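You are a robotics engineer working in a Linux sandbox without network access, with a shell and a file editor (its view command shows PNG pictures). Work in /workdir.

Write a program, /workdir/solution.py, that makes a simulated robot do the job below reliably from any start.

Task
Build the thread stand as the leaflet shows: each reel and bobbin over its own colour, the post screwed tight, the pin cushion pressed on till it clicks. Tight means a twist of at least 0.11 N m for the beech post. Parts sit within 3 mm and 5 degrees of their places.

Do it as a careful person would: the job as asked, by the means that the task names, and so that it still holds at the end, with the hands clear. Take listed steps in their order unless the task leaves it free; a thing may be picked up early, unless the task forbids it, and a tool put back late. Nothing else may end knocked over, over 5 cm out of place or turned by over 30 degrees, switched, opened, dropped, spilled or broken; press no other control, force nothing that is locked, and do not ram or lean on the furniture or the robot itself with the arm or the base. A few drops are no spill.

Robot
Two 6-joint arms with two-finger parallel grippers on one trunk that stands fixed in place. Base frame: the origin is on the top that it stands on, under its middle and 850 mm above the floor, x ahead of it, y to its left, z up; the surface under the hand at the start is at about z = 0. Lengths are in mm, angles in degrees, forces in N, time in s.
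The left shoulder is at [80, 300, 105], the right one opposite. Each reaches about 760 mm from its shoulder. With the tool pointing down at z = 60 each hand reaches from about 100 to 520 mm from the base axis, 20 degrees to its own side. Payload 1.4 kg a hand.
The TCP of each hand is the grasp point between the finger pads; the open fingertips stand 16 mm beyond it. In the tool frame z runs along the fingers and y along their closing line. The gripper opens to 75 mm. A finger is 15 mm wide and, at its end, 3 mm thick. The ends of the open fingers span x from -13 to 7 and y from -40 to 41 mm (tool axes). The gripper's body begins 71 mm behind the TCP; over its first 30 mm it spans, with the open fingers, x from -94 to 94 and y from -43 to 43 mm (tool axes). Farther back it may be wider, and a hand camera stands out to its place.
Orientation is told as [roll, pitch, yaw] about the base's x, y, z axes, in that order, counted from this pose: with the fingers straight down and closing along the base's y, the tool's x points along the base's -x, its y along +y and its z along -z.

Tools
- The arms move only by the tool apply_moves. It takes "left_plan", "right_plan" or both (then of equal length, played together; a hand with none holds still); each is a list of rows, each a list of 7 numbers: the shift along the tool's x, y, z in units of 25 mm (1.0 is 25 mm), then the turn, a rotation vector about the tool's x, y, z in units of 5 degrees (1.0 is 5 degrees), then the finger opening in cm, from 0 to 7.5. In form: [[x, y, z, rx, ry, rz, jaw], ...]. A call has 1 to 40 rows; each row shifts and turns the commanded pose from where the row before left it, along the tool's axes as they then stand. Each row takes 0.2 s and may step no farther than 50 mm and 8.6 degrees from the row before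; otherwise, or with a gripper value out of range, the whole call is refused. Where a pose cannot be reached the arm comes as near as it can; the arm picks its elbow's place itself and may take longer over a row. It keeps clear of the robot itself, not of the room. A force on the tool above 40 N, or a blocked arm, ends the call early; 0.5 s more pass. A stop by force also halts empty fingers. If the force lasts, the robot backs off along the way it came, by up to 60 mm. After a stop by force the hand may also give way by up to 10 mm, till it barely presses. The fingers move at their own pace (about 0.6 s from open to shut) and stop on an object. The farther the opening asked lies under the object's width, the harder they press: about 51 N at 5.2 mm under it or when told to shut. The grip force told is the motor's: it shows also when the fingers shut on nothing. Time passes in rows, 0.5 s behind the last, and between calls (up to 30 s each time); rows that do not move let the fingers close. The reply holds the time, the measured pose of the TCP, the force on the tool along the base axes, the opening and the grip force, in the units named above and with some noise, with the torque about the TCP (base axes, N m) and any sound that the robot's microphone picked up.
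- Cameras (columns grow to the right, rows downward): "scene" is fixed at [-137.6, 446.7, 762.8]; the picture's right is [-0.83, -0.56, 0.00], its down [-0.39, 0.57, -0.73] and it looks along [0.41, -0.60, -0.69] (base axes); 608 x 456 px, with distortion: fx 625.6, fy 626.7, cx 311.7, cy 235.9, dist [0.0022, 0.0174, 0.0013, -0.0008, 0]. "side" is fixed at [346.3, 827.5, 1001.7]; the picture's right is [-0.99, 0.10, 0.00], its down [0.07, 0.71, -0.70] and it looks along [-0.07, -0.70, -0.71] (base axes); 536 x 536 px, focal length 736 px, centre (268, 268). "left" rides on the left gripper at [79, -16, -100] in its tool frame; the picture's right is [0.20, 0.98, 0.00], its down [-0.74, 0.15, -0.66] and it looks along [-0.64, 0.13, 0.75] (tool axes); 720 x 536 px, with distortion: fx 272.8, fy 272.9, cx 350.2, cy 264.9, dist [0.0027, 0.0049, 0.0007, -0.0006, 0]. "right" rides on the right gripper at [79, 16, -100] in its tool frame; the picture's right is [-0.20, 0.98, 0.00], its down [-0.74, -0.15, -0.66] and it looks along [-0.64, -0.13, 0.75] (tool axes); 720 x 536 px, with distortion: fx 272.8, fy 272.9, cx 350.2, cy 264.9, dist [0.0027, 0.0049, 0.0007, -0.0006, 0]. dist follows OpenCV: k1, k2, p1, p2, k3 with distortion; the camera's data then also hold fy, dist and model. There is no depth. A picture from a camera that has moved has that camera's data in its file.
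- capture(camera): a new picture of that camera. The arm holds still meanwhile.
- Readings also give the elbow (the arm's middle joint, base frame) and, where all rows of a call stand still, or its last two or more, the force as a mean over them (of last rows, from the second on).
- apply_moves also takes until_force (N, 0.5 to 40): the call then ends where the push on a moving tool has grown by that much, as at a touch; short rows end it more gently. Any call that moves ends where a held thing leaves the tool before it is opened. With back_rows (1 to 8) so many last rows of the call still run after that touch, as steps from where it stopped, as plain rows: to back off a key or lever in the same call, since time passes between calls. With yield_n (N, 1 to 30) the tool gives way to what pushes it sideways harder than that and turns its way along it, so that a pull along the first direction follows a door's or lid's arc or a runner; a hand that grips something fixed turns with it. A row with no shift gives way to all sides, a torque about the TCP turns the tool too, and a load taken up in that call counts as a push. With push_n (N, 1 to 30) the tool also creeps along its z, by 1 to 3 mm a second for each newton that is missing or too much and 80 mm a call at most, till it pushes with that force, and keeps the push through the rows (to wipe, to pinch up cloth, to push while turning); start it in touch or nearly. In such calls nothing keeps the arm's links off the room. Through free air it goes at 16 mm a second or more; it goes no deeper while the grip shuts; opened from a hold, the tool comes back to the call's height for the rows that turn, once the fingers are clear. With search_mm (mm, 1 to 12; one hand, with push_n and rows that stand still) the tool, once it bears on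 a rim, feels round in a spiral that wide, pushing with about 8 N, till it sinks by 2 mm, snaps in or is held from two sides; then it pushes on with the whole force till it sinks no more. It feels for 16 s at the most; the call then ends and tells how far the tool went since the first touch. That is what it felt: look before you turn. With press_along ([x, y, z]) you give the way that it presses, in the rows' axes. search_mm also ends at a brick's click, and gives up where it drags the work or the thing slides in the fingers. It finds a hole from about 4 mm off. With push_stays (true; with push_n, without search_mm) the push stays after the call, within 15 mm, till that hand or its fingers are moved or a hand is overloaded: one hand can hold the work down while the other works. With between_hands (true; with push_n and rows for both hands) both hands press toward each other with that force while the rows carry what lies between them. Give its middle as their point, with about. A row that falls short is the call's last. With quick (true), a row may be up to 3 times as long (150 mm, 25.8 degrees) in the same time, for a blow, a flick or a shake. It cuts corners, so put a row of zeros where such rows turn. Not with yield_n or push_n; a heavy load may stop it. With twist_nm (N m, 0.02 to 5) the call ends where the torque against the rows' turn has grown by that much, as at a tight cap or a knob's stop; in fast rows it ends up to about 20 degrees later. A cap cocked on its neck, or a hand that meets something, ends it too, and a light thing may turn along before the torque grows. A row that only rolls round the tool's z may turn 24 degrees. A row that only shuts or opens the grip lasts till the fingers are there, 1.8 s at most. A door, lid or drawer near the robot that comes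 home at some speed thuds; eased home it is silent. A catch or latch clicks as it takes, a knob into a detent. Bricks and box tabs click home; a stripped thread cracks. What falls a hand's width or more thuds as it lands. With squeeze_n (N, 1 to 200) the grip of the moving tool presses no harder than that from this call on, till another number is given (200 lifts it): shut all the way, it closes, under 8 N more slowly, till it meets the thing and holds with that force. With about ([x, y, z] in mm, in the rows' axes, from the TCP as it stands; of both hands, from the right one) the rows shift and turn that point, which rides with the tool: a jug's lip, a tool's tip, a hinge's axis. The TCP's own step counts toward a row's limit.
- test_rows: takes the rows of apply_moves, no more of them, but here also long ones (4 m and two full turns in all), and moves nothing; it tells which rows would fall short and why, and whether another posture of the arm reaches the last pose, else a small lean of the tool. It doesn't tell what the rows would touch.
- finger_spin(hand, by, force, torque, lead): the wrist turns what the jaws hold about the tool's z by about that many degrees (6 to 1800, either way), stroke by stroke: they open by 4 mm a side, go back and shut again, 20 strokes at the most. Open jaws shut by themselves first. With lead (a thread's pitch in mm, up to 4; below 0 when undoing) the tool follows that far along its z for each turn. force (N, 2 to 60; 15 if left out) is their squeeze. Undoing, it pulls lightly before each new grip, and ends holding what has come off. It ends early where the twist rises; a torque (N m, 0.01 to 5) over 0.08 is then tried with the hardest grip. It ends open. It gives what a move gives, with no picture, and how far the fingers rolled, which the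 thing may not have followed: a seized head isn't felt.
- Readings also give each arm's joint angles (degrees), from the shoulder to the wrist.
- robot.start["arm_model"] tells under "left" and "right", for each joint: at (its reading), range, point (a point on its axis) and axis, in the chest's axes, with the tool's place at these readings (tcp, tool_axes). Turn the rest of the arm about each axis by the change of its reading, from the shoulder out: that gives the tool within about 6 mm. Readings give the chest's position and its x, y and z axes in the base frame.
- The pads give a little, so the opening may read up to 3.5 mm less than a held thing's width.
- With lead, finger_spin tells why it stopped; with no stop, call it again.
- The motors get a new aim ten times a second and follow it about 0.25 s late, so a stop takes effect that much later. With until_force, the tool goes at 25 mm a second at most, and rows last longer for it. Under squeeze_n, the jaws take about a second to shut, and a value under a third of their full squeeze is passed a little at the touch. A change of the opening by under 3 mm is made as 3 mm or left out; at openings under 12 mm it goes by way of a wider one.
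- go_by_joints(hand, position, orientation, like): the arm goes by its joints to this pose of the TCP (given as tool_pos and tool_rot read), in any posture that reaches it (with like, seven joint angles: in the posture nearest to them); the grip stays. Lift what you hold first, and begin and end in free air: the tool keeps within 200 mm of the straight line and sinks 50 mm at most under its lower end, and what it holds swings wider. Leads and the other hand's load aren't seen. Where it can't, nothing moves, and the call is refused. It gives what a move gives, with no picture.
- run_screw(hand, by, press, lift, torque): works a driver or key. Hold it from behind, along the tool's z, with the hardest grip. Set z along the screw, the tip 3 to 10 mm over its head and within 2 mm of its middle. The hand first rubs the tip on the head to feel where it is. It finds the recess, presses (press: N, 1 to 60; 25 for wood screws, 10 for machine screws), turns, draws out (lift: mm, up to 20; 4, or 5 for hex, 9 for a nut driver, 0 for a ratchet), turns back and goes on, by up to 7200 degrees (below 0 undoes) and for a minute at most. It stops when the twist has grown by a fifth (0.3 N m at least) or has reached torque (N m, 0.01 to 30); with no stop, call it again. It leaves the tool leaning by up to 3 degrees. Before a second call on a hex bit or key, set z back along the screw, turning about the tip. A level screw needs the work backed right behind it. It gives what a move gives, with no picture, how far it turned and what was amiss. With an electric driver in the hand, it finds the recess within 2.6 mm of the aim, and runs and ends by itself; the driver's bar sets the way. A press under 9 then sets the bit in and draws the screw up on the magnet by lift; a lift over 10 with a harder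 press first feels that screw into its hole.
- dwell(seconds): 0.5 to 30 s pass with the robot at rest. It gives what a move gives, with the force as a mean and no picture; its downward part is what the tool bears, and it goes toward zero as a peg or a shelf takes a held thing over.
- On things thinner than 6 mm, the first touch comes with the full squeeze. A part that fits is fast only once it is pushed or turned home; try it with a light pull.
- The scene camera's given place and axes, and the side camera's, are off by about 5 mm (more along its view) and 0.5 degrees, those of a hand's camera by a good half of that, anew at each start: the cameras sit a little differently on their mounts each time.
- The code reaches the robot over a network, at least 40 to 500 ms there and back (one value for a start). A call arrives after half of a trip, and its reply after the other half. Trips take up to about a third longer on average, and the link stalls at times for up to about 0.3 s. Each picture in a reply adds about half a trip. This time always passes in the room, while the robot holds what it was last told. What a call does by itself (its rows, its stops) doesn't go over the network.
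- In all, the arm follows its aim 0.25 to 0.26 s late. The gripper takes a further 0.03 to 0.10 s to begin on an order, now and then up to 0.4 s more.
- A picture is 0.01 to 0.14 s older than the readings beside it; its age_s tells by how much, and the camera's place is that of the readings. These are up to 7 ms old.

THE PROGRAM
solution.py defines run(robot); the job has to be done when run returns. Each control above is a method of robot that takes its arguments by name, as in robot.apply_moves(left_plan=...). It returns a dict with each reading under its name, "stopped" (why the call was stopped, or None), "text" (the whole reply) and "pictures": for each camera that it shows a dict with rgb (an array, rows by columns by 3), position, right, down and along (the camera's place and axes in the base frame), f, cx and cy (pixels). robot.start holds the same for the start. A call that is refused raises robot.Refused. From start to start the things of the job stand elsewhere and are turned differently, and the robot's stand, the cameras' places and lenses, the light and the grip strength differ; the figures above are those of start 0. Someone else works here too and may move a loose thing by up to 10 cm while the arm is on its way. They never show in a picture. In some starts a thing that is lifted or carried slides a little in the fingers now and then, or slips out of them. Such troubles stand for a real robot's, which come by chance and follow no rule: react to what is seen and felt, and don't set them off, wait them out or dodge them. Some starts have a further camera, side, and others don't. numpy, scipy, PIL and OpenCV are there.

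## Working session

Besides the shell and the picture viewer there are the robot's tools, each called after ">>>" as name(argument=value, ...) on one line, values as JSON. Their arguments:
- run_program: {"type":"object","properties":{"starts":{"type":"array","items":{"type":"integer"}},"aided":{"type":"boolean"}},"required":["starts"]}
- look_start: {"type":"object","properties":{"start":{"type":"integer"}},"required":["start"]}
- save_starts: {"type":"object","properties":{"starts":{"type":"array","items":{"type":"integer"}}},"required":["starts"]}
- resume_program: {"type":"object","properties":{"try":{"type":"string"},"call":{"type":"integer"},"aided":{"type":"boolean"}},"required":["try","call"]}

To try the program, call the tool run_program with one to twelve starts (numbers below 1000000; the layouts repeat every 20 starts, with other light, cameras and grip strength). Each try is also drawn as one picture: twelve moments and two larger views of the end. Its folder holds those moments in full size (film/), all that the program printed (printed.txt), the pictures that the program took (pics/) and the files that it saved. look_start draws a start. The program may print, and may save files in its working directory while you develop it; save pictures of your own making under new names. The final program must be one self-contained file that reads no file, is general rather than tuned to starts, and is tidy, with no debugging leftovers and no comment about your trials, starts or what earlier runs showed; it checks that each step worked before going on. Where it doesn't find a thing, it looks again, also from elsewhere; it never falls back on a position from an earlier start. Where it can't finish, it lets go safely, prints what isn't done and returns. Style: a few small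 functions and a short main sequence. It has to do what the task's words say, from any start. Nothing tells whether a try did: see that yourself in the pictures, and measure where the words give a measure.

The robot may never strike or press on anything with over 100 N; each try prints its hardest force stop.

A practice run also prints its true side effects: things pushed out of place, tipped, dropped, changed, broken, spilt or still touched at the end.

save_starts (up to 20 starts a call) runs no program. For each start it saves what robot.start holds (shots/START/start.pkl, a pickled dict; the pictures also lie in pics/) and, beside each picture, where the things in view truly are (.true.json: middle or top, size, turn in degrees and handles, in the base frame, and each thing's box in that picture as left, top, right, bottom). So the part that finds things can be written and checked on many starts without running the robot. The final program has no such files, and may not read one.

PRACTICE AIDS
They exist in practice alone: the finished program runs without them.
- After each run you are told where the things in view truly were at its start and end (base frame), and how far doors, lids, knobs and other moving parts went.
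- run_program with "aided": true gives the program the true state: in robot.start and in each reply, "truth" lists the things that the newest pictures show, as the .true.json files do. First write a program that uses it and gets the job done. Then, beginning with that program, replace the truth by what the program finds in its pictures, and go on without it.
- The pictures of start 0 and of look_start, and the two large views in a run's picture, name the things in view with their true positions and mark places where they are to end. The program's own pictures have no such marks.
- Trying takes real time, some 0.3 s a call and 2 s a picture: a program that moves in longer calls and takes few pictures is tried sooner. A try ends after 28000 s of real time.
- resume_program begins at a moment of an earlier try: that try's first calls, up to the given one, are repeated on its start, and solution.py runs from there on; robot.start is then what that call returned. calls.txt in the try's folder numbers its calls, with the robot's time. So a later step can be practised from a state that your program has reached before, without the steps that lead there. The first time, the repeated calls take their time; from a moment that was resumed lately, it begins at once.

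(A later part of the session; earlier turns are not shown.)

```bash
cd /workdir && cat src/z_dev.py ov.py sv.py pf.py pf4.py rl.py
```

```text
# ---- development only
import pickle, time, traceback
np.set_printoptions(precision=2, suppress=True, linewidth=200)
class Tap:
    def __init__(s, robot):
        s.robot, s.start, s.Refused, s.log, s.truth = robot, robot.start, robot.Refused, [], robot.start.get('truth')
    def __getattr__(s, name):
        def call(**kw):
            o = getattr(s.robot, name)(**kw)
            s.truth = o.get('truth', s.truth)
            s.log.append((name, kw, o))
            return o
        return call
def truth(robot, word):
    return [t for t in robot.truth if word in t['name']]
_look = Arm.look
VIEWS = []
def look(self):
    v = _look(self)
    VIEWS.append((len(self.robot.log) - 1, self.side, v.joints, v.opening, v.gripper.pose, v.pose))
    return v
Arm.look = look
_survey = Bench.survey
def survey(b, attempt=0):
    global BENCH; BENCH = b
    st = b.arms[0].robot.start
    key = repr((st['left_tool_pos'], st['right_tool_pos']))
    if key in CACHE:
        arms, foot, parts = CACHE[key]
        for a, (e, m) in zip(b.arms, arms):
            a.errors, a.mount = np.array(e), np.array(m)
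            a.relax(); park(a, 175)
        b.stand.pose = np.array(foot)
        b.parts = [Part(k, c, np.array(T)) for k, c, T in parts]
    else:
        _survey(b, attempt)
    note('errors', [a.errors[:6].round(1).tolist() for a in b.arms], len(b.parts))
    c = ([(a.errors.tolist(), a.mount.tolist()) for a in b.arms], b.stand.pose.tolist(), [(p.kind, p.colour, p.pose.tolist()) for p in b.parts])
    pickle.dump((key, c), open('survey.pkl', 'wb'))
    pickle.dump([(a.errors, a.mount) for a in b.arms] + [b.stand.pose], open('cal.pkl', 'wb'))
Bench.survey = survey
_see = see
def see(bench, view, thing, spread, *a):
    before = thing.pose
    _sight = globals()['sight']; got = []
    def sight_(*a, **k):
        got.append(_sight(*a, **k)); return got[-1]
    globals()['sight'] = sight_
    try: ok = _see(bench, view, thing, spread, *a)
    finally: globals()['sight'] = _sight
    SEEN.append((VIEWS[-1][0], thing.kind, getattr(thing, 'colour', None), getattr(thing, 'sunk', 0) if thing.kind != 'foot' else [(p.kind, p.colour, p.pose) for p in thing.parts], before, thing.pose, got[-1].score, spread))
    if got[-1].score < 0.55 or not ok or spread is SLIPPED: note('   see', thing.name, round(got[-1].score, 2), got[-1].count, ok, spread, step_to(before, thing.pose)[:5].round(1))
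    return ok
SEEN = []
_run = run
def run(robot):
    global TAP
    tap = TAP = Tap(robot)
    try:
        _run(tap)
        verdict(tap)
    except Exception:
        print(traceback.format_exc()[-1500:])
    finally:
        for n, kw, o in tap.log:
            for p in o.get('pictures', {}).values():
                p['rgb'] = cv2.imencode('.png', p['rgb'])[1]
        open('dev.txt', 'w').write('\n'.join(NOTES) + '\n')
        pickle.dump((robot.start, tap.log, VIEWS, SEEN, SENDS), open('log.pkl', 'wb'))

def enc(o):
    if isinstance(o, (Bench, Arm, Chain, Stand, Part)):
        return ('obj', type(o).__name__, {k: enc(v) for k, v in o.__dict__.items() if k not in ('robot', 'reply', 'plan')})
    if isinstance(o, list): return [enc(v) for v in o]
    if isinstance(o, np.ndarray): return ('arr', o.tolist())
    if isinstance(o, np.generic): return o.item()
    return o
def dec(o, robot):
    if isinstance(o, tuple) and o[0] == 'obj':
        x = globals()[o[1]].__new__(globals()[o[1]]); x.__dict__.update({k: dec(v, robot) for k, v in o[2].items()})
        if o[1] in ('Arm', 'Bench'): x.robot, x.reply = robot, robot.start
        return x
    if isinstance(o, tuple) and o[0] == 'arr': return np.array(o[1])
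    if isinstance(o, list): return [dec(v, robot) for v in o]
    return o
STATES = {}
def checkpoint(b, name):
    r = b.arms[0].robot
    STATES[name] = (len(r.log), enc(b)); pickle.dump(STATES, open('states.pkl', 'wb'))
def tr(robot, word, near=0):
    ts = [t for t in robot.truth if word in t['name'] and 'tray' not in t['name']]
    t = min(ts, key=lambda t: norm(np.array(t['centre']) - near), default=None)
    return t and (t['centre'], t['yaw'], t['tilt'], t['foot_top_z'][0])
def text(o): return [l for l in o['text'].split('\n') if not l.startswith(('left_', 'right_', 'chest', 'right joints', 'left joints'))]
SENDS = []
_send = Arm.send
def send(self, commands, *a, **k):
    m0, c0 = self.motors, self.command
    _send(self, commands, *a, **k)
    SENDS.append((len(self.robot.log) - 1, self.side, m0, c0, self.command, self.motors, self.tool, len(commands)))
Arm.send = send

NOTES = []
def note(*a):
    NOTES.append(' '.join(map(str, (len(TAP.log) - 1, *a))))
def true_error(b, arm):
    """estimate minus truth of the held part's middle against the foot: along the ray, sideways, up"""
    f = [t for t in TAP.truth or [] if 'foot' in t['name']]; p = arm.held
    c = [t for t in TAP.truth or [] if p.kind in t['name'] and 'tray' not in t['name']]
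    if not f or not c: return None
    mid = carry(arm.tool @ arm.grasp, UP * p.height / 2); ray = mid - (arm.tool @ arm.mount)[:3, 3]; ray /= norm(ray)
    est = mid + arm.tool[:3, :3] @ arm.felt - b.stand.pose[:3, 3]
    t = min(c, key=lambda t: norm(np.array(t['centre']) - [*f[0]['centre'][:2], 27.6] - est))
    side = np.cross(ray, UP); side /= norm(side)
    return (np.array([ray, side, np.cross(side, ray)]) @ (est - t['centre'] + np.array([*f[0]['centre'][:2], 27.6]))).round(1), t['tilt']
def wrap(name, after, owner=None):
    old = getattr(owner, name) if owner else globals()[name]
    def new(*a, **k):
        r = old(*a, **k); after(r, *a, **k); return r
    setattr(owner, name, new) if owner else globals().__setitem__(name, new)
def _held(b, arm): return held_off(b, arm, b.steps_left[0].entry).round(1), arm.reply[arm.side + '_ft_force']
wrap('plan_for', lambda r, b, part, step: note('==', step.name, r.arm.side, r[1:], part.pose[:3, 3].round()))
wrap('line_up', lambda r, b, arm, *a: note(' lined', _held(b, arm)[0], 'lean', round(lean_of(inv(b.stand.pose) @ arm.tool @ arm.grasp), 1), 'err', true_error(b, arm)))
wrap('lower_to', lambda r, b, arm, place: note(' lowered', *_held(b, arm)))
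wrap('press', lambda r, arm, goal: note(' pressed', r, *_held(BENCH, arm), [(round(o.get(arm.side + '_tool_pos', [0] * 3)[2], 1), o.get(arm.side + '_ft_force', [0] * 3)[2]) for n, k, o in TAP.log[-16:]]), Arm)
wrap('spin', lambda r, *a: note(' spin', r), Arm)
wrap('confirm', lambda r, b, arm, part, step: (note(' confirmed', step_to(SEEN[-1][4], SEEN[-1][5])[:5].round(1), round(SEEN[-1][6], 2)), checkpoint(b, str(len(b.stand.parts)))))
wrap('look_round', lambda r, b, n: note(' looked round', b.stand.pose[:3, 3].round(), [(p.name, p.pose[:3, 3].round().tolist()) for p in b.parts]))
_init = Failed.__init__
def _failed(self, why):
    Exception.__init__(self, why); note('FAILED', why, [(t['name'], t['centre'], t['tilt']) for t in TAP.truth or [] if t['tilt'] > 8])
Failed.__init__ = _failed
def verdict(tap):
    if not tap.truth: return
    seen = {}
    for cam in ('scene',):
        tap.capture(camera=cam)
    T = tap.truth; f = [t for t in T if 'foot' in t['name']][0]
    want = {'spindle': 54, 'reel': 57, 'bobbin': 84, 'post': 83, 'cushion': 142}
    bad = []
    for t in T:
        k = [k for k in want if k in t['name'] and 'tray' not in t['name']]
        if k:
            d = norm(np.array(t['centre'][:2]) - f['centre'][:2]) - (0 if k[0] in ('post', 'cushion') else 67.9)
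            if abs(d) > 2 or abs(t['centre'][2] - want[k[0]]) > 1 or t['tilt'] > 3: bad.append((t['name'], t['centre'], t['tilt']))
    print('VERDICT', len(T), 'off:', bad, 'calls', len(tap.log))
from lib import *
from rl import *
from mont import mont
class Rb: pass
Arm.relax=lambda s:None
def views(d,cal=None):
    st,L,V=load(d);rb=Rb();rb.start=st
    arms={h:Arm(rb,h) if len(st['pictures'])>1 else None for h in('right','left')}
    if cal:
        c=pickle.load(open(f'runs/{d}/cal.pkl','rb'))
        for a,(e,m) in zip(arms.values(),c): a.errors,a.mount=e,m
    out={}
    for i,h,j,w,Tg,Tc,*extra in V:
        v=Lazy(L[i][2]['pictures'][h]);v.arm,v.joints,v.opening=arms[h],j,w;v.truth=L[i][2].get('truth')
        if cal: arms[h].locate(v)
        else: v.gripper=Gripper(Tg,w);v.pose=Tc
        out[i]=v;v.extra=extra
    return st,arms,out
import functools
@functools.lru_cache(40)
def _full(v):
    p=dict(v.p);p['rgb']=cv2.imdecode(p['rgb'],1);return View(p)
class Lazy(View):
    def __init__(s,p):
        s.p=p;s.focal=np.array([p['f'],p.get('fy',p['f'])]);s.centre=np.array([p['cx'],p['cy']]);s.dist=np.array(p.get('dist',np.zeros(5)),float)
    def shows(s,px,margin=6): return ((px>margin)&(px<np.array([720,536])-1-margin)).all(-1)
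    def __getattr__(s,n):
        if n.startswith('__') or n=='p': raise AttributeError(n)
        return getattr(_full(s),n)
def crop(v,thing,T=None,k=6,pad=12,draw=True,size=420,others=()):
    old=thing.pose
    if T is not None: thing.pose=T
    o=v.outline(thing,others)
    P=v.pixels(carry(thing.pose,np.array([r[0] for r in thing.outline(v.pose[:3,3])])));thing.pose=old
    c=(P.min(0)+P.max(0))/2;half=(P.max(0)-P.min(0)).max()/2+pad;k=size/2/half
    M=np.array([[-k,0,size/2+k*c[0]],[0,-k,size/2+k*c[1]]])
    im=cv2.warpAffine(v.rgb,M,(size,size),flags=cv2.INTER_CUBIC).clip(0,255).astype(np.uint8)
    if draw:
        for p in o.pixels: cv2.circle(im,tuple((M@np.r_[p,1]).round().astype(int).tolist()),1,(0,255,255),-1)
    return im
def save(ims,cols,name='v/m1.png'):
    s=ims[0].shape;ims=list(ims)+[np.zeros(s,np.uint8)]*(-len(ims)%cols)
    cv2.imwrite(name,np.vstack([np.hstack(ims[i:i+cols]) for i in range(0,len(ims),cols)])[...,::-1])
def rect(v,T,R,H,k=6,z0=-12):
    eye=carry(inv(T),v.pose[:3,3]);b=np.radians(bearing(eye));d=norm(eye[:2])
    r,z=np.meshgrid(np.arange(-R,R,1/k),np.arange(H,z0,-1/k))
    a=b+np.sign(r)*np.arccos(np.clip(np.abs(r)/d,-1,1))
    P=np.stack([np.abs(r)*np.cos(a),np.abs(r)*np.sin(a),z],-1)
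    px=v.pixels(carry(T,P)).astype('f');im=cv2.remap(v.rgb,px[...,0],px[...,1],cv2.INTER_CUBIC).clip(0,255).astype(np.uint8)
    for zz in range(-10,int(H),5):
        y=int((H-zz)*k);im[y,::(3 if zz%10==0 else 8)]=(0,255,255)
        if zz%10==0: cv2.putText(im,str(zz),(0,y-2),0,.4,(0,0,255),1)
    for rr in range(-int(R//5)*5,int(R),5): im[::8,int((rr+R)*k)]=(0,255,255)
    return im
from ov import *
import sys
def seen(d):
    st,arms,V=views(d);S=pickle.load(open(f'runs/{d}/log.pkl','rb'))[3];out=[]
    for i,kind,col,sunk,T0,T1,sc,spread in S:
        t=Stand(T1) if kind=='foot' else Part(kind,col,T1)
        if kind=='foot' and sunk: t.parts=[Part(*p) for p in sunk]
        if kind!='foot': t.sunk=sunk
        out.append((i,V[i],t,T0,sc,spread))
    return out
if __name__=='__main__':
    want=[int(a) for a in sys.argv[2].split(',')];foot=len(sys.argv)>3 and 'f' in sys.argv[3];draw=not(len(sys.argv)>3 and 'n' in sys.argv[3])
    ims=[]
    for i,v,t,T0,sc,sp in seen(sys.argv[1]):
        if i in want and (t.kind=='foot')==foot:
            im=crop(v,t,size=460,pad=20,draw=draw);cv2.putText(im,f'{i} {sc:.2f}',(5,20),0,.7,(255,255,255),2);ims.append(im)
    save(ims,min(4,len(ims)))
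from ov import *
import lib
from scipy.spatial import cKDTree
def fitprof(kind,make,p0,items,sig=None,rounds=3,spread=(3,3,2,.4,.4,.01)):
    p=np.array(p0,float);p0=p.copy();sig=np.ones(len(p)) if sig is None else np.array(sig,float)
    poses=[T for v,c,T in items];spread=np.array(spread)
    for rd in range(rounds):
        lib.PROFILES[kind]=make(*p);E=[]
        for k,(v,c,T) in enumerate(items):
            part=Part(kind,c,poses[k] if rd else T);s=sight(v,part,spread,search=0 if rd else 6)
            if s.count==0: E.append(None);continue
            poses[k]=part.pose=s.pose;o=v.outline(part,());off,cl=colour_edges(v,o,2)
            E.append((o.pixels+off[:,None]*o.normals,cl,o.normals,s.score))
        # linearise
        H=np.diag(sig**-2.);g=-(p-p0)/sig**2;res=[]
        for k,(v,c,T) in enumerate(items):
            if E[k] is None: continue
            e,cl,n,sc=E[k]
            def miss(pp,st):
                lib.PROFILES[kind]=make(*pp);part=Part(kind,c,nudged(poses[k],st));o=v.outline(part,())
                d,i=cKDTree(np.c_[o.pixels,o.normals*4]).query(np.c_[e,n*4]);return ((o.pixels[i]-e)*o.normals[i]).sum(1)
            m=miss(p,np.zeros(6));Jp=np.array([miss(p+.02*u,np.zeros(6))-m for u in np.eye(len(p))]).T/.02;Js=np.array([miss(p,.02*u)-m for u in np.eye(6)]).T/.02
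            bad=(np.abs(Jp).max(1)>8)|(np.abs(Js).max(1)>12)
            w=cl*~bad/(1+(m/.6)**2)**2/.5**2;res.append(np.sqrt((w*m*m).sum()/w.sum()))
            A=Js.T@(Js*w[:,None])+np.diag(spread**-2.);B=Js.T@(Jp*w[:,None]);gs=-Js.T@(w*m)-step_to(T,poses[k])/spread**2
            H+=Jp.T@(Jp*w[:,None])-B.T@np.linalg.solve(A,B);g+=-Jp.T@(w*m)-B.T@np.linalg.solve(A,gs)
        p=p+np.linalg.solve(H,g)
    lib.PROFILES[kind]=make(*p)
    print(kind,p,'sd',np.sqrt(np.diag(inv(H))),'res',np.mean(res),'scores',np.array([e[3] for e in E if e]))
    print('  mean step',np.mean([step_to(T,q) for (v,c,T),q in zip(items,poses)],0))
    return p,poses
if __name__=='__main__':
    st,arms,V=views('004_start17',1);ims=[]
    def show(kind,items,poses,idx): ims.extend(crop(items[i][0],Part(kind,items[i][1],poses[i]),size=380) for i in idx)
    it=[(V[i],'wood',pose([268,210,4])) for i in (60,62,64,70,72,74)]
    p,P=fitprof('post',lambda r,a,w,b,c,d,e,g:[(0,0,'own'),(r,0,'own'),(r,a,'own'),(w,b,'own'),(w,c,'own'),(r,d,'own'),(r,e,'own'),(g,e,'own'),(g,106,'own'),(g-1,107,'own'),(0,107,None)],[13.3,22,8.7,31,57,66,95,4.8],it,[.3,2,1,2,2,2,2,1]);show('post',it,P,(0,2,5))
    it=[(V[i],'brass',pose([345,y,8])) for i in (68,72,74,76) for y in (232,187)]
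    p,P=fitprof('spindle',lambda R,a,b,r,t,h:[(0,0,None),(3,0,None),(3,a,'own'),(R,a,'own'),(R,b,'own'),(r,b,'own'),(r,h,'own'),(t,89,'own'),(0,89,None)],[7.3,18,26,2.9,1.7,86],it,[.3,.3,1,1,1,1]);show('spindle',it,P,(0,2,4))
    it=[(V[i],c,pose([335,y,4])) for i in (24,26,28,30) for c,y in (('red',-300),('green',-249))]
    p,P=fitprof('reel',lambda R,r,t,b:[(b,0,'wood'),(R,0,'wood'),(R,t,'wood'),(r,t,'own'),(r,42-t,'wood'),(R,42-t,'wood'),(R,42,'wood'),(b,42,None)],[15.5,14.7,1.6,4.2],it,[.3,1,1,1]);show('reel',it,P,(0,4))
    it=[(V[i],c,pose([265,y,4])) for i in (32,34,36,30) for c,y in (('red',-250),('green',-301))]
    p,P=fitprof('bobbin',lambda R,h,b:[(b,0,'own'),(R,0,'own'),(R,h,'own'),(b,h,None)],[10.5,12,4.3],it,[.3,.3,1]);show('bobbin',it,P,(2,6))
    it=[(V[i],'purple',pose([268,125,4])) for i in (60,62,64,68,70,72,74,76)]
    p,P=fitprof('cushion',lambda R,h,a,b,c,d,e:[(0,0,'wood'),(R,0,'wood'),(R,h,'wood'),(a,h,'own'),(b,h+4,'own'),(c,h+9,'own'),(d,h+14,'own'),(e,34.5,'own'),(0,36,None)],[22.5,16,20,23,22.5,18,10],it,[1,2,2,1,1,2,2],5);show('cushion',it,P,(4,6))
    f=pickle.load(open('runs/004_start17/cal.pkl','rb'))[2];it=[]
    for i in (13,15,17,19,21,49,51,53,55,57):
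        it.append((V[i],'brass',sight(V[i],Foot(f),[5,5,5,1,1,1]).pose))
    p,P=fitprof('stud',lambda R,t,r,h:[(0,0,'own'),(R,0,'own'),(R,t,'own'),(r,t,'own'),(r,h-1,'own'),(r-1,h,'own'),(0,h,None)],[12.5,1.2,3,15],it,[1,1,1,3],5,(.1,.1,.1,.1,.1,.01));show('stud',it,P,(1,2,3))
    save(ims,5)
from pf import *
from t13 import *
it=[]
for d in ('023_start0','023_start21','023_start30','024_start21'):
    for i,v,t,foot,g0,sc in samples(d):
        if t.kind!='reel': continue
        tru=rel_truth(v,t,foot);t.pose=v.gripper.pose@g0
        for k in range(2): t.pose=sight(v,t,[4,.6,4,.5,.5,.01],[foot],6 if k==0 else 0).pose
        ray=carry(t.pose,UP*21)-v.pose[:3,3];ray/=norm(ray)
        e=ray@(carry(t.pose,UP*21)-foot.pose[:3,3]-tru)
        it.append((v,t.colour,shifted(t.pose,-ray*e)))
print(len(it))
p,P=fitprof('reel',lambda R,r,t,t2,b,H:[(b,0,'wood'),(R,0,'wood'),(R,t,'wood'),(r,t,'own'),(r,H-t2,'wood'),(R,H-t2,'wood'),(R,H,'shiny'),(b,H,None)],[15.3,14.6,2.1,2.1,4.1,42],it,[.5,1,1,1,1,1],4,(.15,.3,.15,.5,.5,.01))
save([crop(it[i][0],Part('reel',it[i][1],P[i]),size=470,pad=4) for i in (0,2,4,6,10,12,14,16)],4)
import pickle,cv2,numpy as np
np.set_printoptions(precision=2,suppress=True,linewidth=200)
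def load(d):
    st,L,V=pickle.load(open(f'runs/{d}/log.pkl','rb'))[:3]
    return st,L,V
def pic(o,c):
    p=dict(o['pictures'][c]);p['rgb']=cv2.imdecode(p['rgb'],1);return p
if __name__=='__main__':
    import sys
    st,L,V=load(sys.argv[1]);a,b=int(sys.argv[2]),int(sys.argv[3])
    for i,(n,kw,o) in list(enumerate(L))[a:b]:
        k={x:(len(y) if 'plan' in x else y) for x,y in kw.items()}
        h='left' if 'left_plan' in kw or kw.get('hand')=='left' else 'right'
        t=[l for l in o['text'].split('\n') if not l.startswith(('left_','right_','chest','t:'))]
        print(i,n,k,o.get('t'),o.get(h+'_tool_pos'),o.get(h+'_ft_force'),o.get(h+'_grip_width'),o.get('stopped'),' | '.join(t)[:int(sys.argv[4]) if len(sys.argv)>4 else 200] if n!='capture' else '')
```

```bash
cd /workdir && cat runs/027_start21/dev.txt | tail -45 | cut -c1-260; ls runs/027_start21 runs/027_start21/film
```

```text
478  confirmed [0.2 0.  0.1 0.2 0.1] 0.71
478 == yellow bobbin over the yellow ring right (12, 0, 0) [ 251. -198.    4.]
493    see foot 0.52 686 True [3, 3, 2, 1, 1, 1] [ 0.1 -0.   0.8 -0.1 -0.2]
498    see foot 0.52 655 True [3, 3, 2, 1, 1, 1] [ 0.6 -0.4 -0.4 -0.1 -0.1]
498  lined [-0.2  0.5  7.1] lean 1.1 err (array([ 1.6,  0.3, -0.4]), 1)
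499  lowered [-0.3  0.5 -5.1] [-1.6, -0.8, 2.3]
512  pressed False [ -0.2   0.3 -21.7] [1.1, 1.1, 2.8] [(129.5, -0.8), (0, 0), (117.2, 2.3), (116.9, 6.3), (109.3, 8.2), (102.9, 8.7), (99.4, 13.2), (99.4, 13.0), (98.9, 16.8), (98.3, 15.2), (98.4, 17.5), (96.9, 23.1), (97.0, 22.2), (91.7, 25.5), (96.4, 23.7),
513    see foot 0.49 613 True [3, 3, 2, 1, 1, 1] [-1.2 -0.  -0.7 -0.1  0.4]
516    see foot 0.52 659 True [3, 3, 2, 1, 1, 1] [ 0.1  0.1  0.3 -0.1  0.1]
516  confirmed [ 0.2 -0.1  0.1  0.6  0.3] 0.7
516 == blue bobbin over the blue ring right (12, 0, 0) [ 252. -350.    4.]
536  lined [0.4 0.1 7.4] lean 1.8 err (array([ 1.1,  0.4, -0.9]), 2)
537  lowered [ 0.5  0.4 -7.3] [-1.0, -1.1, 2.9]
551  pressed False [  0.2   1.9 -20.9] [-0.5, 0.9, 5.4] [(0, 0), (113.9, 2.9), (109.1, 3.8), (103.4, 4.6), (100.6, 9.3), (100.4, 10.1), (100.2, 14.2), (99.8, 17.8), (99.2, 22.3), (96.0, 21.0), (99.1, 19.4), (96.1, 23.9), (96.2, 22.9), (94.6, 26.0), (94.4, 25.5
552    see blue bobbin 0.48 53 True [0.1, 0.3, 3, 0.1, 0.05, 0.01] [ 0.  -0.   0.3  0.   0. ]
552    see blue bobbin 0.45 53 True [0.1, 0.3, 3, 0.1, 0.05, 0.01] [-0. -0. -0.  0.  0.]
555  confirmed [ 0.4  0.4  0.7 -0.1 -0.1] 0.7
555 == red bobbin over the red ring right (12, 0, 0) [ 252. -249.    4.]
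585  lined [ 0.1 -0.7  7.7] lean 1.2 err (array([1.1, 0.5, 0.6]), 1)
586  lowered [-0.2 -0.6 -4.4] [-1.7, -2.6, 2.5]
602  pressed False [ -0.4   1.  -21.3] [0.9, 1.6, 4.3] [(119.0, 6.8), (115.1, 9.5), (112.5, 9.4), (107.4, 9.5), (101.8, 9.6), (101.4, 13.9), (100.6, 16.2), (100.2, 20.8), (98.4, 23.6), (100.1, 20.3), (98.7, 23.1), (98.5, 23.4), (97.3, 24.8), (94.4, 26.3), (96.
603    see red bobbin 0.39 41 False [0.1, 0.3, 3, 0.1, 0.05, 0.01] [0. 0. 0. 0. 0.]
603    see red bobbin 0.79 56 True [6, 0.6, 8, 0.5, 6, 0.01] [-1.9  0.2  1.7 -0.   3.5]
606  confirmed [ 0.4  0.1  0.1 -0.3 -0.3] 0.62
606 == purple cushion right (12, -12, 0) [260. 128.   4.]
609    see purple cushion 0.51 107 True [5, 5, 2, 0.7, 0.7, 0.01] [-0.2  2.7  3.6  0.  -0. ]
612    see purple cushion 0.24 118 False [2, 2, 1, 0.5, 0.5, 0.01] [ 0. -0.  0. -0. -0.]
612 FAILED the purple cushion is not where it was []
636  looked round [296. -56.  28.] [('purple cushion', [260.0, 128.0, 4.0])]
636 == purple cushion right (12, -12, 0) [260. 128.   4.]
642    see purple cushion 0.27 117 False [2, 2, 1, 0.5, 0.5, 0.01] [ 0.  0.  0. -0.  0.]
642 FAILED the purple cushion is not where it was []
666  looked round [296. -56.  28.] [('purple cushion', [260.0, 129.0, 4.0])]
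666 == purple cushion right (12, -12, 0) [260. 129.   4.]
669    see purple cushion 0.55 107 True [5, 5, 2, 0.7, 0.7, 0.01] [ 0.1  0.5  3.2  0.  -0. ]
672    see purple cushion 0.27 116 False [2, 2, 1, 0.5, 0.5, 0.01] [ 0.  0. -0. -0.  0.]
672 FAILED the purple cushion is not where it was []
696  looked round [296. -57.  28.] [('purple cushion', [260.0, 128.0, 4.0])]
696 == purple cushion right (12, -12, 0) [260. 128.   4.]
702    see purple cushion 0.21 119 False [2, 2, 1, 0.5, 0.5, 0.01] [0. 0. 0. 0. 0.]
702 FAILED the purple cushion is not where it was []
726  looked round [296. -56.  28.] [('purple cushion', [260.0, 128.0, 4.0])]
726 == purple cushion right (12, -12, 0) [260. 128.   4.]
732    see purple cushion 0.23 119 False [2, 2, 1, 0.5, 0.5, 0.01] [ 0.  0.  0.  0. -0.]
732 FAILED the purple cushion is not where it was []
runs/027_start21:
cal.pkl
calls.txt
dev.txt
film
film.png
log.pkl
pics
printed.txt
solution.py
states.pkl
survey.pkl

runs/027_start21/film:
00_0s.png
01_29s.png
02_70s.png
03_116s.png
04_149s.png
05_338s.png
06_425s.png
07_585s.png
08_724s.png
09_899s.png
10_1257s.png
11_1272s.png
```

```bash
cd /workdir && cat runs/027_start30/dev.txt | cut -c1-220 | head -130
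```

```text
47 errors [[-0.5, -0.7, -0.3, -0.9, 0.6, 4.1], [1.2, -0.5, -1.6, -1.9, 1.3, -1.5]] 14
47 == wood post right (22, 0, 0) [277. 161.   4.]
49    see wood post 0.46 141 True [5, 5, 2, 0.7, 0.7, 0.01] [-0.6  0.1  0.7  0.1  0.4]
58    see wood post 0.18 106 False [4, 0.6, 4, 0.5, 0.5, 0.01] [-0.  0.  0. -0. -0.]
58    see wood post 0.17 118 False [6, 0.6, 8, 0.5, 6, 0.01] [-0.  0.  0. -0. -0.]
61    see wood post 0.17 116 False [4, 0.6, 4, 0.5, 0.5, 0.01] [-0.  0. -0.  0. -0.]
61    see wood post 0.24 114 False [6, 0.6, 8, 0.5, 6, 0.01] [-0.  0. -0.  0. -0.]
72    see wood post 0.11 106 False [0.1, 0.3, 3, 0.1, 0.05, 0.01] [ 0.  0.  0. -0. -0.]
72    see wood post 0.15 115 False [6, 0.6, 8, 0.5, 6, 0.01] [ 0.  0.  0. -0. -0.]
72  lined [0.7 0.8 6.4] lean 1.7 err (array([ 3.4,  0.7, -0.1]), 3)
73  lowered [-0.9 -0.8 -2.8] [-2.1, -2.1, 5.7]
74    see wood post 0.21 106 False [0.1, 0.3, 3, 0.1, 0.05, 0.01] [ 0.  0.  0. -0.  0.]
74    see wood post 0.21 112 False [6, 0.6, 8, 0.5, 6, 0.01] [ 0.  0.  0. -0.  0.]
75  lowered [-0.8 -0.2  8.7] [1.6, 0.4, 0.0]
85    see wood post 0.11 106 False [0.1, 0.3, 3, 0.1, 0.05, 0.01] [-0.  0.  0. -0. -0.]
85    see wood post 0.16 117 False [6, 0.6, 8, 0.5, 6, 0.01] [-0.  0.  0. -0. -0.]
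95    see wood post 0.11 106 False [0.1, 0.3, 3, 0.1, 0.05, 0.01] [-0. -0.  0.  0. -0.]
95    see wood post 0.17 117 False [6, 0.6, 8, 0.5, 6, 0.01] [-0. -0.  0.  0. -0.]
95  lined [1.  1.1 8.4] lean 2.0 err (array([0.5, 0.6, 0.4]), 3)
96  lowered [-0.1 -0.  -0.5] [-2.6, -2.7, 7.5]
97    see wood post 0.15 106 False [0.1, 0.3, 3, 0.1, 0.05, 0.01] [ 0.  0. -0. -0. -0.]
97    see wood post 0.27 122 False [6, 0.6, 8, 0.5, 6, 0.01] [ 0.  0. -0. -0. -0.]
98  lowered [0.8 1.  8.1] [1.6, 1.1, 0.1]
100    see wood post 0.12 106 False [0.1, 0.3, 3, 0.1, 0.05, 0.01] [-0.  0.  0. -0. -0.]
100    see wood post 0.18 119 False [6, 0.6, 8, 0.5, 6, 0.01] [-0.  0.  0. -0. -0.]
100  lined [0.9 1.1 7.3] lean 1.5 err (array([0.9, 0.5, 0.5]), 3)
101  lowered [-0.   0.1 -0.7] [-1.9, -2.4, 8.0]
102    see wood post 0.2 106 False [0.1, 0.3, 3, 0.1, 0.05, 0.01] [ 0.  0.  0. -0.  0.]
102    see wood post 0.25 122 False [6, 0.6, 8, 0.5, 6, 0.01] [ 0.  0.  0. -0.  0.]
103  lowered [0.9 1.1 8.1] [2.2, 0.3, 0.8]
108    see wood post 0.14 106 False [0.1, 0.3, 3, 0.1, 0.05, 0.01] [ 0. -0.  0. -0. -0.]
108    see wood post 0.21 118 False [6, 0.6, 8, 0.5, 6, 0.01] [ 0. -0.  0. -0. -0.]
108  lined [2.  0.6 7.2] lean 1.3 err (array([0.9, 1. , 0.4]), 3)
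109  lowered [ 1.2 -0.2 -0.6] [-2.2, -1.7, 6.7]
110    see wood post 0.19 106 False [0.1, 0.3, 3, 0.1, 0.05, 0.01] [-0.  0.  0. -0.  0.]
110    see wood post 0.29 122 False [6, 0.6, 8, 0.5, 6, 0.01] [-0.  0.  0. -0.  0.]
111  lowered [1.8 0.4 7.1] [1.4, 1.4, 0.3]
114    see wood post 0.15 104 False [0.1, 0.3, 3, 0.1, 0.05, 0.01] [-0.  0.  0. -0.  0.]
114    see wood post 0.17 122 False [6, 0.6, 8, 0.5, 6, 0.01] [-0.  0.  0. -0.  0.]
132    see wood post 0.21 106 False [0.1, 0.3, 3, 0.1, 0.05, 0.01] [ 0.  0.  0. -0.  0.]
132    see wood post 0.27 120 False [6, 0.6, 8, 0.5, 6, 0.01] [ 0.  0.  0. -0.  0.]
132  lined [-0.4  1.1  5.7] lean 0.6 err (array([0.1, 0.5, 0.5]), 2)
133  lowered [-0.2  1.1 -0.7] [-1.9, -0.8, 6.8]
134    see wood post 0.36 107 False [0.1, 0.3, 3, 0.1, 0.05, 0.01] [ 0.  0.  0. -0.  0.]
134    see wood post 0.37 119 False [6, 0.6, 8, 0.5, 6, 0.01] [ 0.  0.  0. -0.  0.]
135  lowered [0.5 2.8 7.1] [0.4, 1.1, -0.1]
138    see wood post 0.32 107 False [0.1, 0.3, 3, 0.1, 0.05, 0.01] [0. 0. 0. 0. 0.]
138    see wood post 0.36 117 False [6, 0.6, 8, 0.5, 6, 0.01] [0. 0. 0. 0. 0.]
138  lined [1.7 1.3 6.3] lean 0.7 err (array([1.4, 0.2, 0.9]), 2)
139  lowered [ 1.9  1.6 -0.5] [-2.7, -1.1, 7.4]
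140    see wood post 0.41 102 False [0.1, 0.3, 3, 0.1, 0.05, 0.01] [ 0.  0.  0. -0.  0.]
140    see wood post 0.51 110 False [6, 0.6, 8, 0.5, 6, 0.01] [ 0.  0.  0. -0.  0.]
141  lowered [2.9 2.8 8.4] [1.3, 2.1, 0.2]
146    see wood post 0.34 107 False [0.1, 0.3, 3, 0.1, 0.05, 0.01] [-0. -0.  0. -0. -0.]
146    see wood post 0.42 109 False [6, 0.6, 8, 0.5, 6, 0.01] [-0. -0.  0. -0. -0.]
146  lined [ 0.3 -0.1  6.6] lean 0.3 err (array([1.1, 0.2, 1. ]), 3)
147  lowered [ 0.2 -0.1 -0.2] [-2.6, -1.3, 6.0]
148    see wood post 0.37 102 False [0.1, 0.3, 3, 0.1, 0.05, 0.01] [ 0.  0.  0. -0. -0.]
148    see wood post 0.43 108 False [6, 0.6, 8, 0.5, 6, 0.01] [ 0.  0.  0. -0. -0.]
149  lowered [1.8 1.5 7.8] [1.8, 1.1, -0.1]
169    see wood post 0.32 106 False [0.1, 0.3, 3, 0.1, 0.05, 0.01] [ 0.  0.  0. -0.  0.]
169    see wood post 0.39 121 False [6, 0.6, 8, 0.5, 6, 0.01] [ 0.  0.  0. -0.  0.]
172    see wood post 0.31 106 False [0.1, 0.3, 3, 0.1, 0.05, 0.01] [ 0.  0. -0. -0.  0.]
172    see wood post 0.37 120 False [6, 0.6, 8, 0.5, 6, 0.01] [ 0.  0. -0. -0.  0.]
177    see wood post 0.31 106 False [0.1, 0.3, 3, 0.1, 0.05, 0.01] [ 0.  0.  0. -0. -0.]
177    see wood post 0.41 121 False [6, 0.6, 8, 0.5, 6, 0.01] [ 0.  0.  0. -0. -0.]
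180    see wood post 0.31 106 False [0.1, 0.3, 3, 0.1, 0.05, 0.01] [-0. -0. -0.  0. -0.]
180    see wood post 0.4 120 False [6, 0.6, 8, 0.5, 6, 0.01] [-0. -0. -0.  0. -0.]
180  lined [0.4 1.3 6.5] lean 0.2 err (array([ 1.5, -0.1,  1.3]), 4)
181  lowered [-0.3  0.6 -0.5] [-2.3, -2.4, 8.0]
182    see wood post 0.38 102 False [0.1, 0.3, 3, 0.1, 0.05, 0.01] [-0.  0.  0.  0. -0.]
182    see wood post 0.43 107 False [6, 0.6, 8, 0.5, 6, 0.01] [-0.  0.  0.  0. -0.]
183  lowered [0.9 1.8 8.6] [1.6, 0.4, 0.2]
188    see wood post 0.3 106 False [0.1, 0.3, 3, 0.1, 0.05, 0.01] [ 0.  0.  0. -0. -0.]
188    see wood post 0.42 123 False [6, 0.6, 8, 0.5, 6, 0.01] [ 0.  0.  0. -0. -0.]
188  lined [2.  0.3 7.8] lean 0.1 err (array([ 1.5, -0.1,  0.4]), 5)
189  lowered [ 1.1 -0.6 -0.5] [-2.0, -1.3, 7.5]
190    see wood post 0.38 102 False [0.1, 0.3, 3, 0.1, 0.05, 0.01] [ 0.  0.  0.  0. -0.]
190    see wood post 0.43 107 False [6, 0.6, 8, 0.5, 6, 0.01] [ 0.  0.  0.  0. -0.]
191  lowered [2.1 0.4 8.6] [2.1, 0.6, 0.9]
191 FAILED it does not go on []
205  looked round [ 305. -120.   28.] [('wood post', [270.0, -398.0, 125.0]), ('brass spindle', [352.0, 182.0, 8.0]), ('brass spindle', [352.0, 137.0, 8.0]), ('brass spindle', [352.0, 91.0, 8.0]), ('brass spindle', [351.
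208    see wood post 0.39 106 False [4, 0.6, 4, 0.5, 0.5, 0.01] [ 0. -0.  0.  0. -0.]
208    see wood post 0.42 108 False [6, 0.6, 8, 0.5, 6, 0.01] [ 0. -0.  0.  0. -0.]
214    see wood post 0.27 102 False [0.1, 0.3, 3, 0.1, 0.05, 0.01] [-0. -0.  0. -0.  0.]
214    see wood post 0.42 113 False [6, 0.6, 8, 0.5, 6, 0.01] [-0. -0.  0. -0.  0.]
219    see wood post 0.27 106 False [0.1, 0.3, 3, 0.1, 0.05, 0.01] [ 0. -0.  0. -0. -0.]
219    see wood post 0.46 113 False [6, 0.6, 8, 0.5, 6, 0.01] [ 0. -0.  0. -0. -0.]
219  lined [0.8 1.3 5.8] lean 1.5 err (array([ 1.6, -0.5,  0.4]), 3)
220  lowered [ 0.   0.6 -0.6] [-3.5, -3.3, 7.6]
221    see wood post 0.31 102 False [0.1, 0.3, 3, 0.1, 0.05, 0.01] [-0. -0.  0. -0. -0.]
221    see wood post 0.55 107 False [6, 0.6, 8, 0.5, 6, 0.01] [-0. -0.  0. -0. -0.]
222  lowered [1.2 1.7 7.4] [1.3, 0.5, 0.4]
226    see wood post 0.26 102 False [0.1, 0.3, 3, 0.1, 0.05, 0.01] [ 0.  0.  0. -0. -0.]
226    see wood post 0.48 113 False [6, 0.6, 8, 0.5, 6, 0.01] [ 0.  0.  0. -0. -0.]
226  lined [1.  0.5 6.2] lean 1.3 err (array([ 1.7, -0.7,  1. ]), 4)
227  lowered [ 0.4 -0.2 -0.3] [-3.5, -2.3, 6.8]
228    see wood post 0.34 102 False [0.1, 0.3, 3, 0.1, 0.05, 0.01] [-0.  0.  0. -0.  0.]
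228    see wood post 0.57 108 False [6, 0.6, 8, 0.5, 6, 0.01] [-0.  0.  0. -0.  0.]
229  lowered [1.8 1.5 7.7] [1.1, 1.6, 1.0]
232    see wood post 0.26 102 False [0.1, 0.3, 3, 0.1, 0.05, 0.01] [-0.  0.  0. -0. -0.]
232    see wood post 0.55 108 False [6, 0.6, 8, 0.5, 6, 0.01] [-0.  0.  0. -0. -0.]
232  lined [1.1 0.6 7. ] lean 1.0 err (array([1.7, 0.1, 0.7]), 4)
233  lowered [ 0.  -0.3 -0.5] [-2.4, -2.1, 6.7]
234    see wood post 0.36 102 False [0.1, 0.3, 3, 0.1, 0.05, 0.01] [-0. -0.  0. -0. -0.]
234    see wood post 0.58 105 False [6, 0.6, 8, 0.5, 6, 0.01] [-0. -0.  0. -0. -0.]
235  lowered [1.5 1.2 7.4] [1.9, 1.1, 1.5]
238    see wood post 0.32 106 False [0.1, 0.3, 3, 0.1, 0.05, 0.01] [-0.  0.  0. -0. -0.]
238    see wood post 0.53 113 False [6, 0.6, 8, 0.5, 6, 0.01] [-0.  0.  0. -0. -0.]
238  lined [1.4 0.9 6.6] lean 0.6 err (array([ 1.8, -0.4,  0.4]), 5)
239  lowered [ 0.7  0.3 -0.4] [-3.5, -1.9, 6.9]
240    see wood post 0.32 102 False [0.1, 0.3, 3, 0.1, 0.05, 0.01] [-0. -0.  0. -0. -0.]
240    see wood post 0.54 114 False [6, 0.6, 8, 0.5, 6, 0.01] [-0. -0.  0. -0. -0.]
241  lowered [1.7 1.2 8.3] [1.6, 1.8, -0.2]
245    see wood post 0.3 106 False [0.1, 0.3, 3, 0.1, 0.05, 0.01] [-0. -0.  0. -0. -0.]
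245    see wood post 0.56 111 False [6, 0.6, 8, 0.5, 6, 0.01] [-0. -0.  0. -0. -0.]
245  lined [0.4 0.9 7.7] lean 0.3 err (array([ 2.1, -0.5,  0.7]), 5)
246  lowered [-0.5  0.2 -0.3] [-2.6, -1.7, 7.2]
247    see wood post 0.37 102 False [0.1, 0.3, 3, 0.1, 0.05, 0.01] [0. 0. 0. 0. 0.]
247    see wood post 0.49 113 False [6, 0.6, 8, 0.5, 6, 0.01] [0. 0. 0. 0. 0.]
248  lowered [0.4 1.  6.7] [1.8, 1.3, -1.2]
255    see wood post 0.32 106 False [0.1, 0.3, 3, 0.1, 0.05, 0.01] [ 0.  0.  0. -0.  0.]
255    see wood post 0.54 111 False [6, 0.6, 8, 0.5, 6, 0.01] [ 0.  0.  0. -0.  0.]
255  lined [1.1 1.6 5.9] lean 0.2 err (array([ 2. , -0.3,  0.8]), 6)
256  lowered [ 0.5  1.  -0.5] [-2.6, -2.8, 6.5]
257    see wood post 0.31 106 False [0.1, 0.3, 3, 0.1, 0.05, 0.01] [-0.  0.  0.  0. -0.]
257    see wood post 0.56 113 False [6, 0.6, 8, 0.5, 6, 0.01] [-0.  0.  0.  0. -0.]
258  lowered [1.6 2.3 8.3] [0.8, 1.0, -0.3]
264    see wood post 0.31 104 False [0.1, 0.3, 3, 0.1, 0.05, 0.01] [-0. -0.  0.  0.  0.]
264    see wood post 0.78 107 True [6, 0.6, 8, 0.5, 6, 0.01] [-8.8  0.5  3.6 -0.1  2.2]
```

```bash
cd /workdir && python3 sv.py 027_start30 49,52,58,61,72,264,257,140 && cp v/m1.png v/m2.png && python3 sv.py 027_start21 609,612,669,672
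```

```text
(no output)
```

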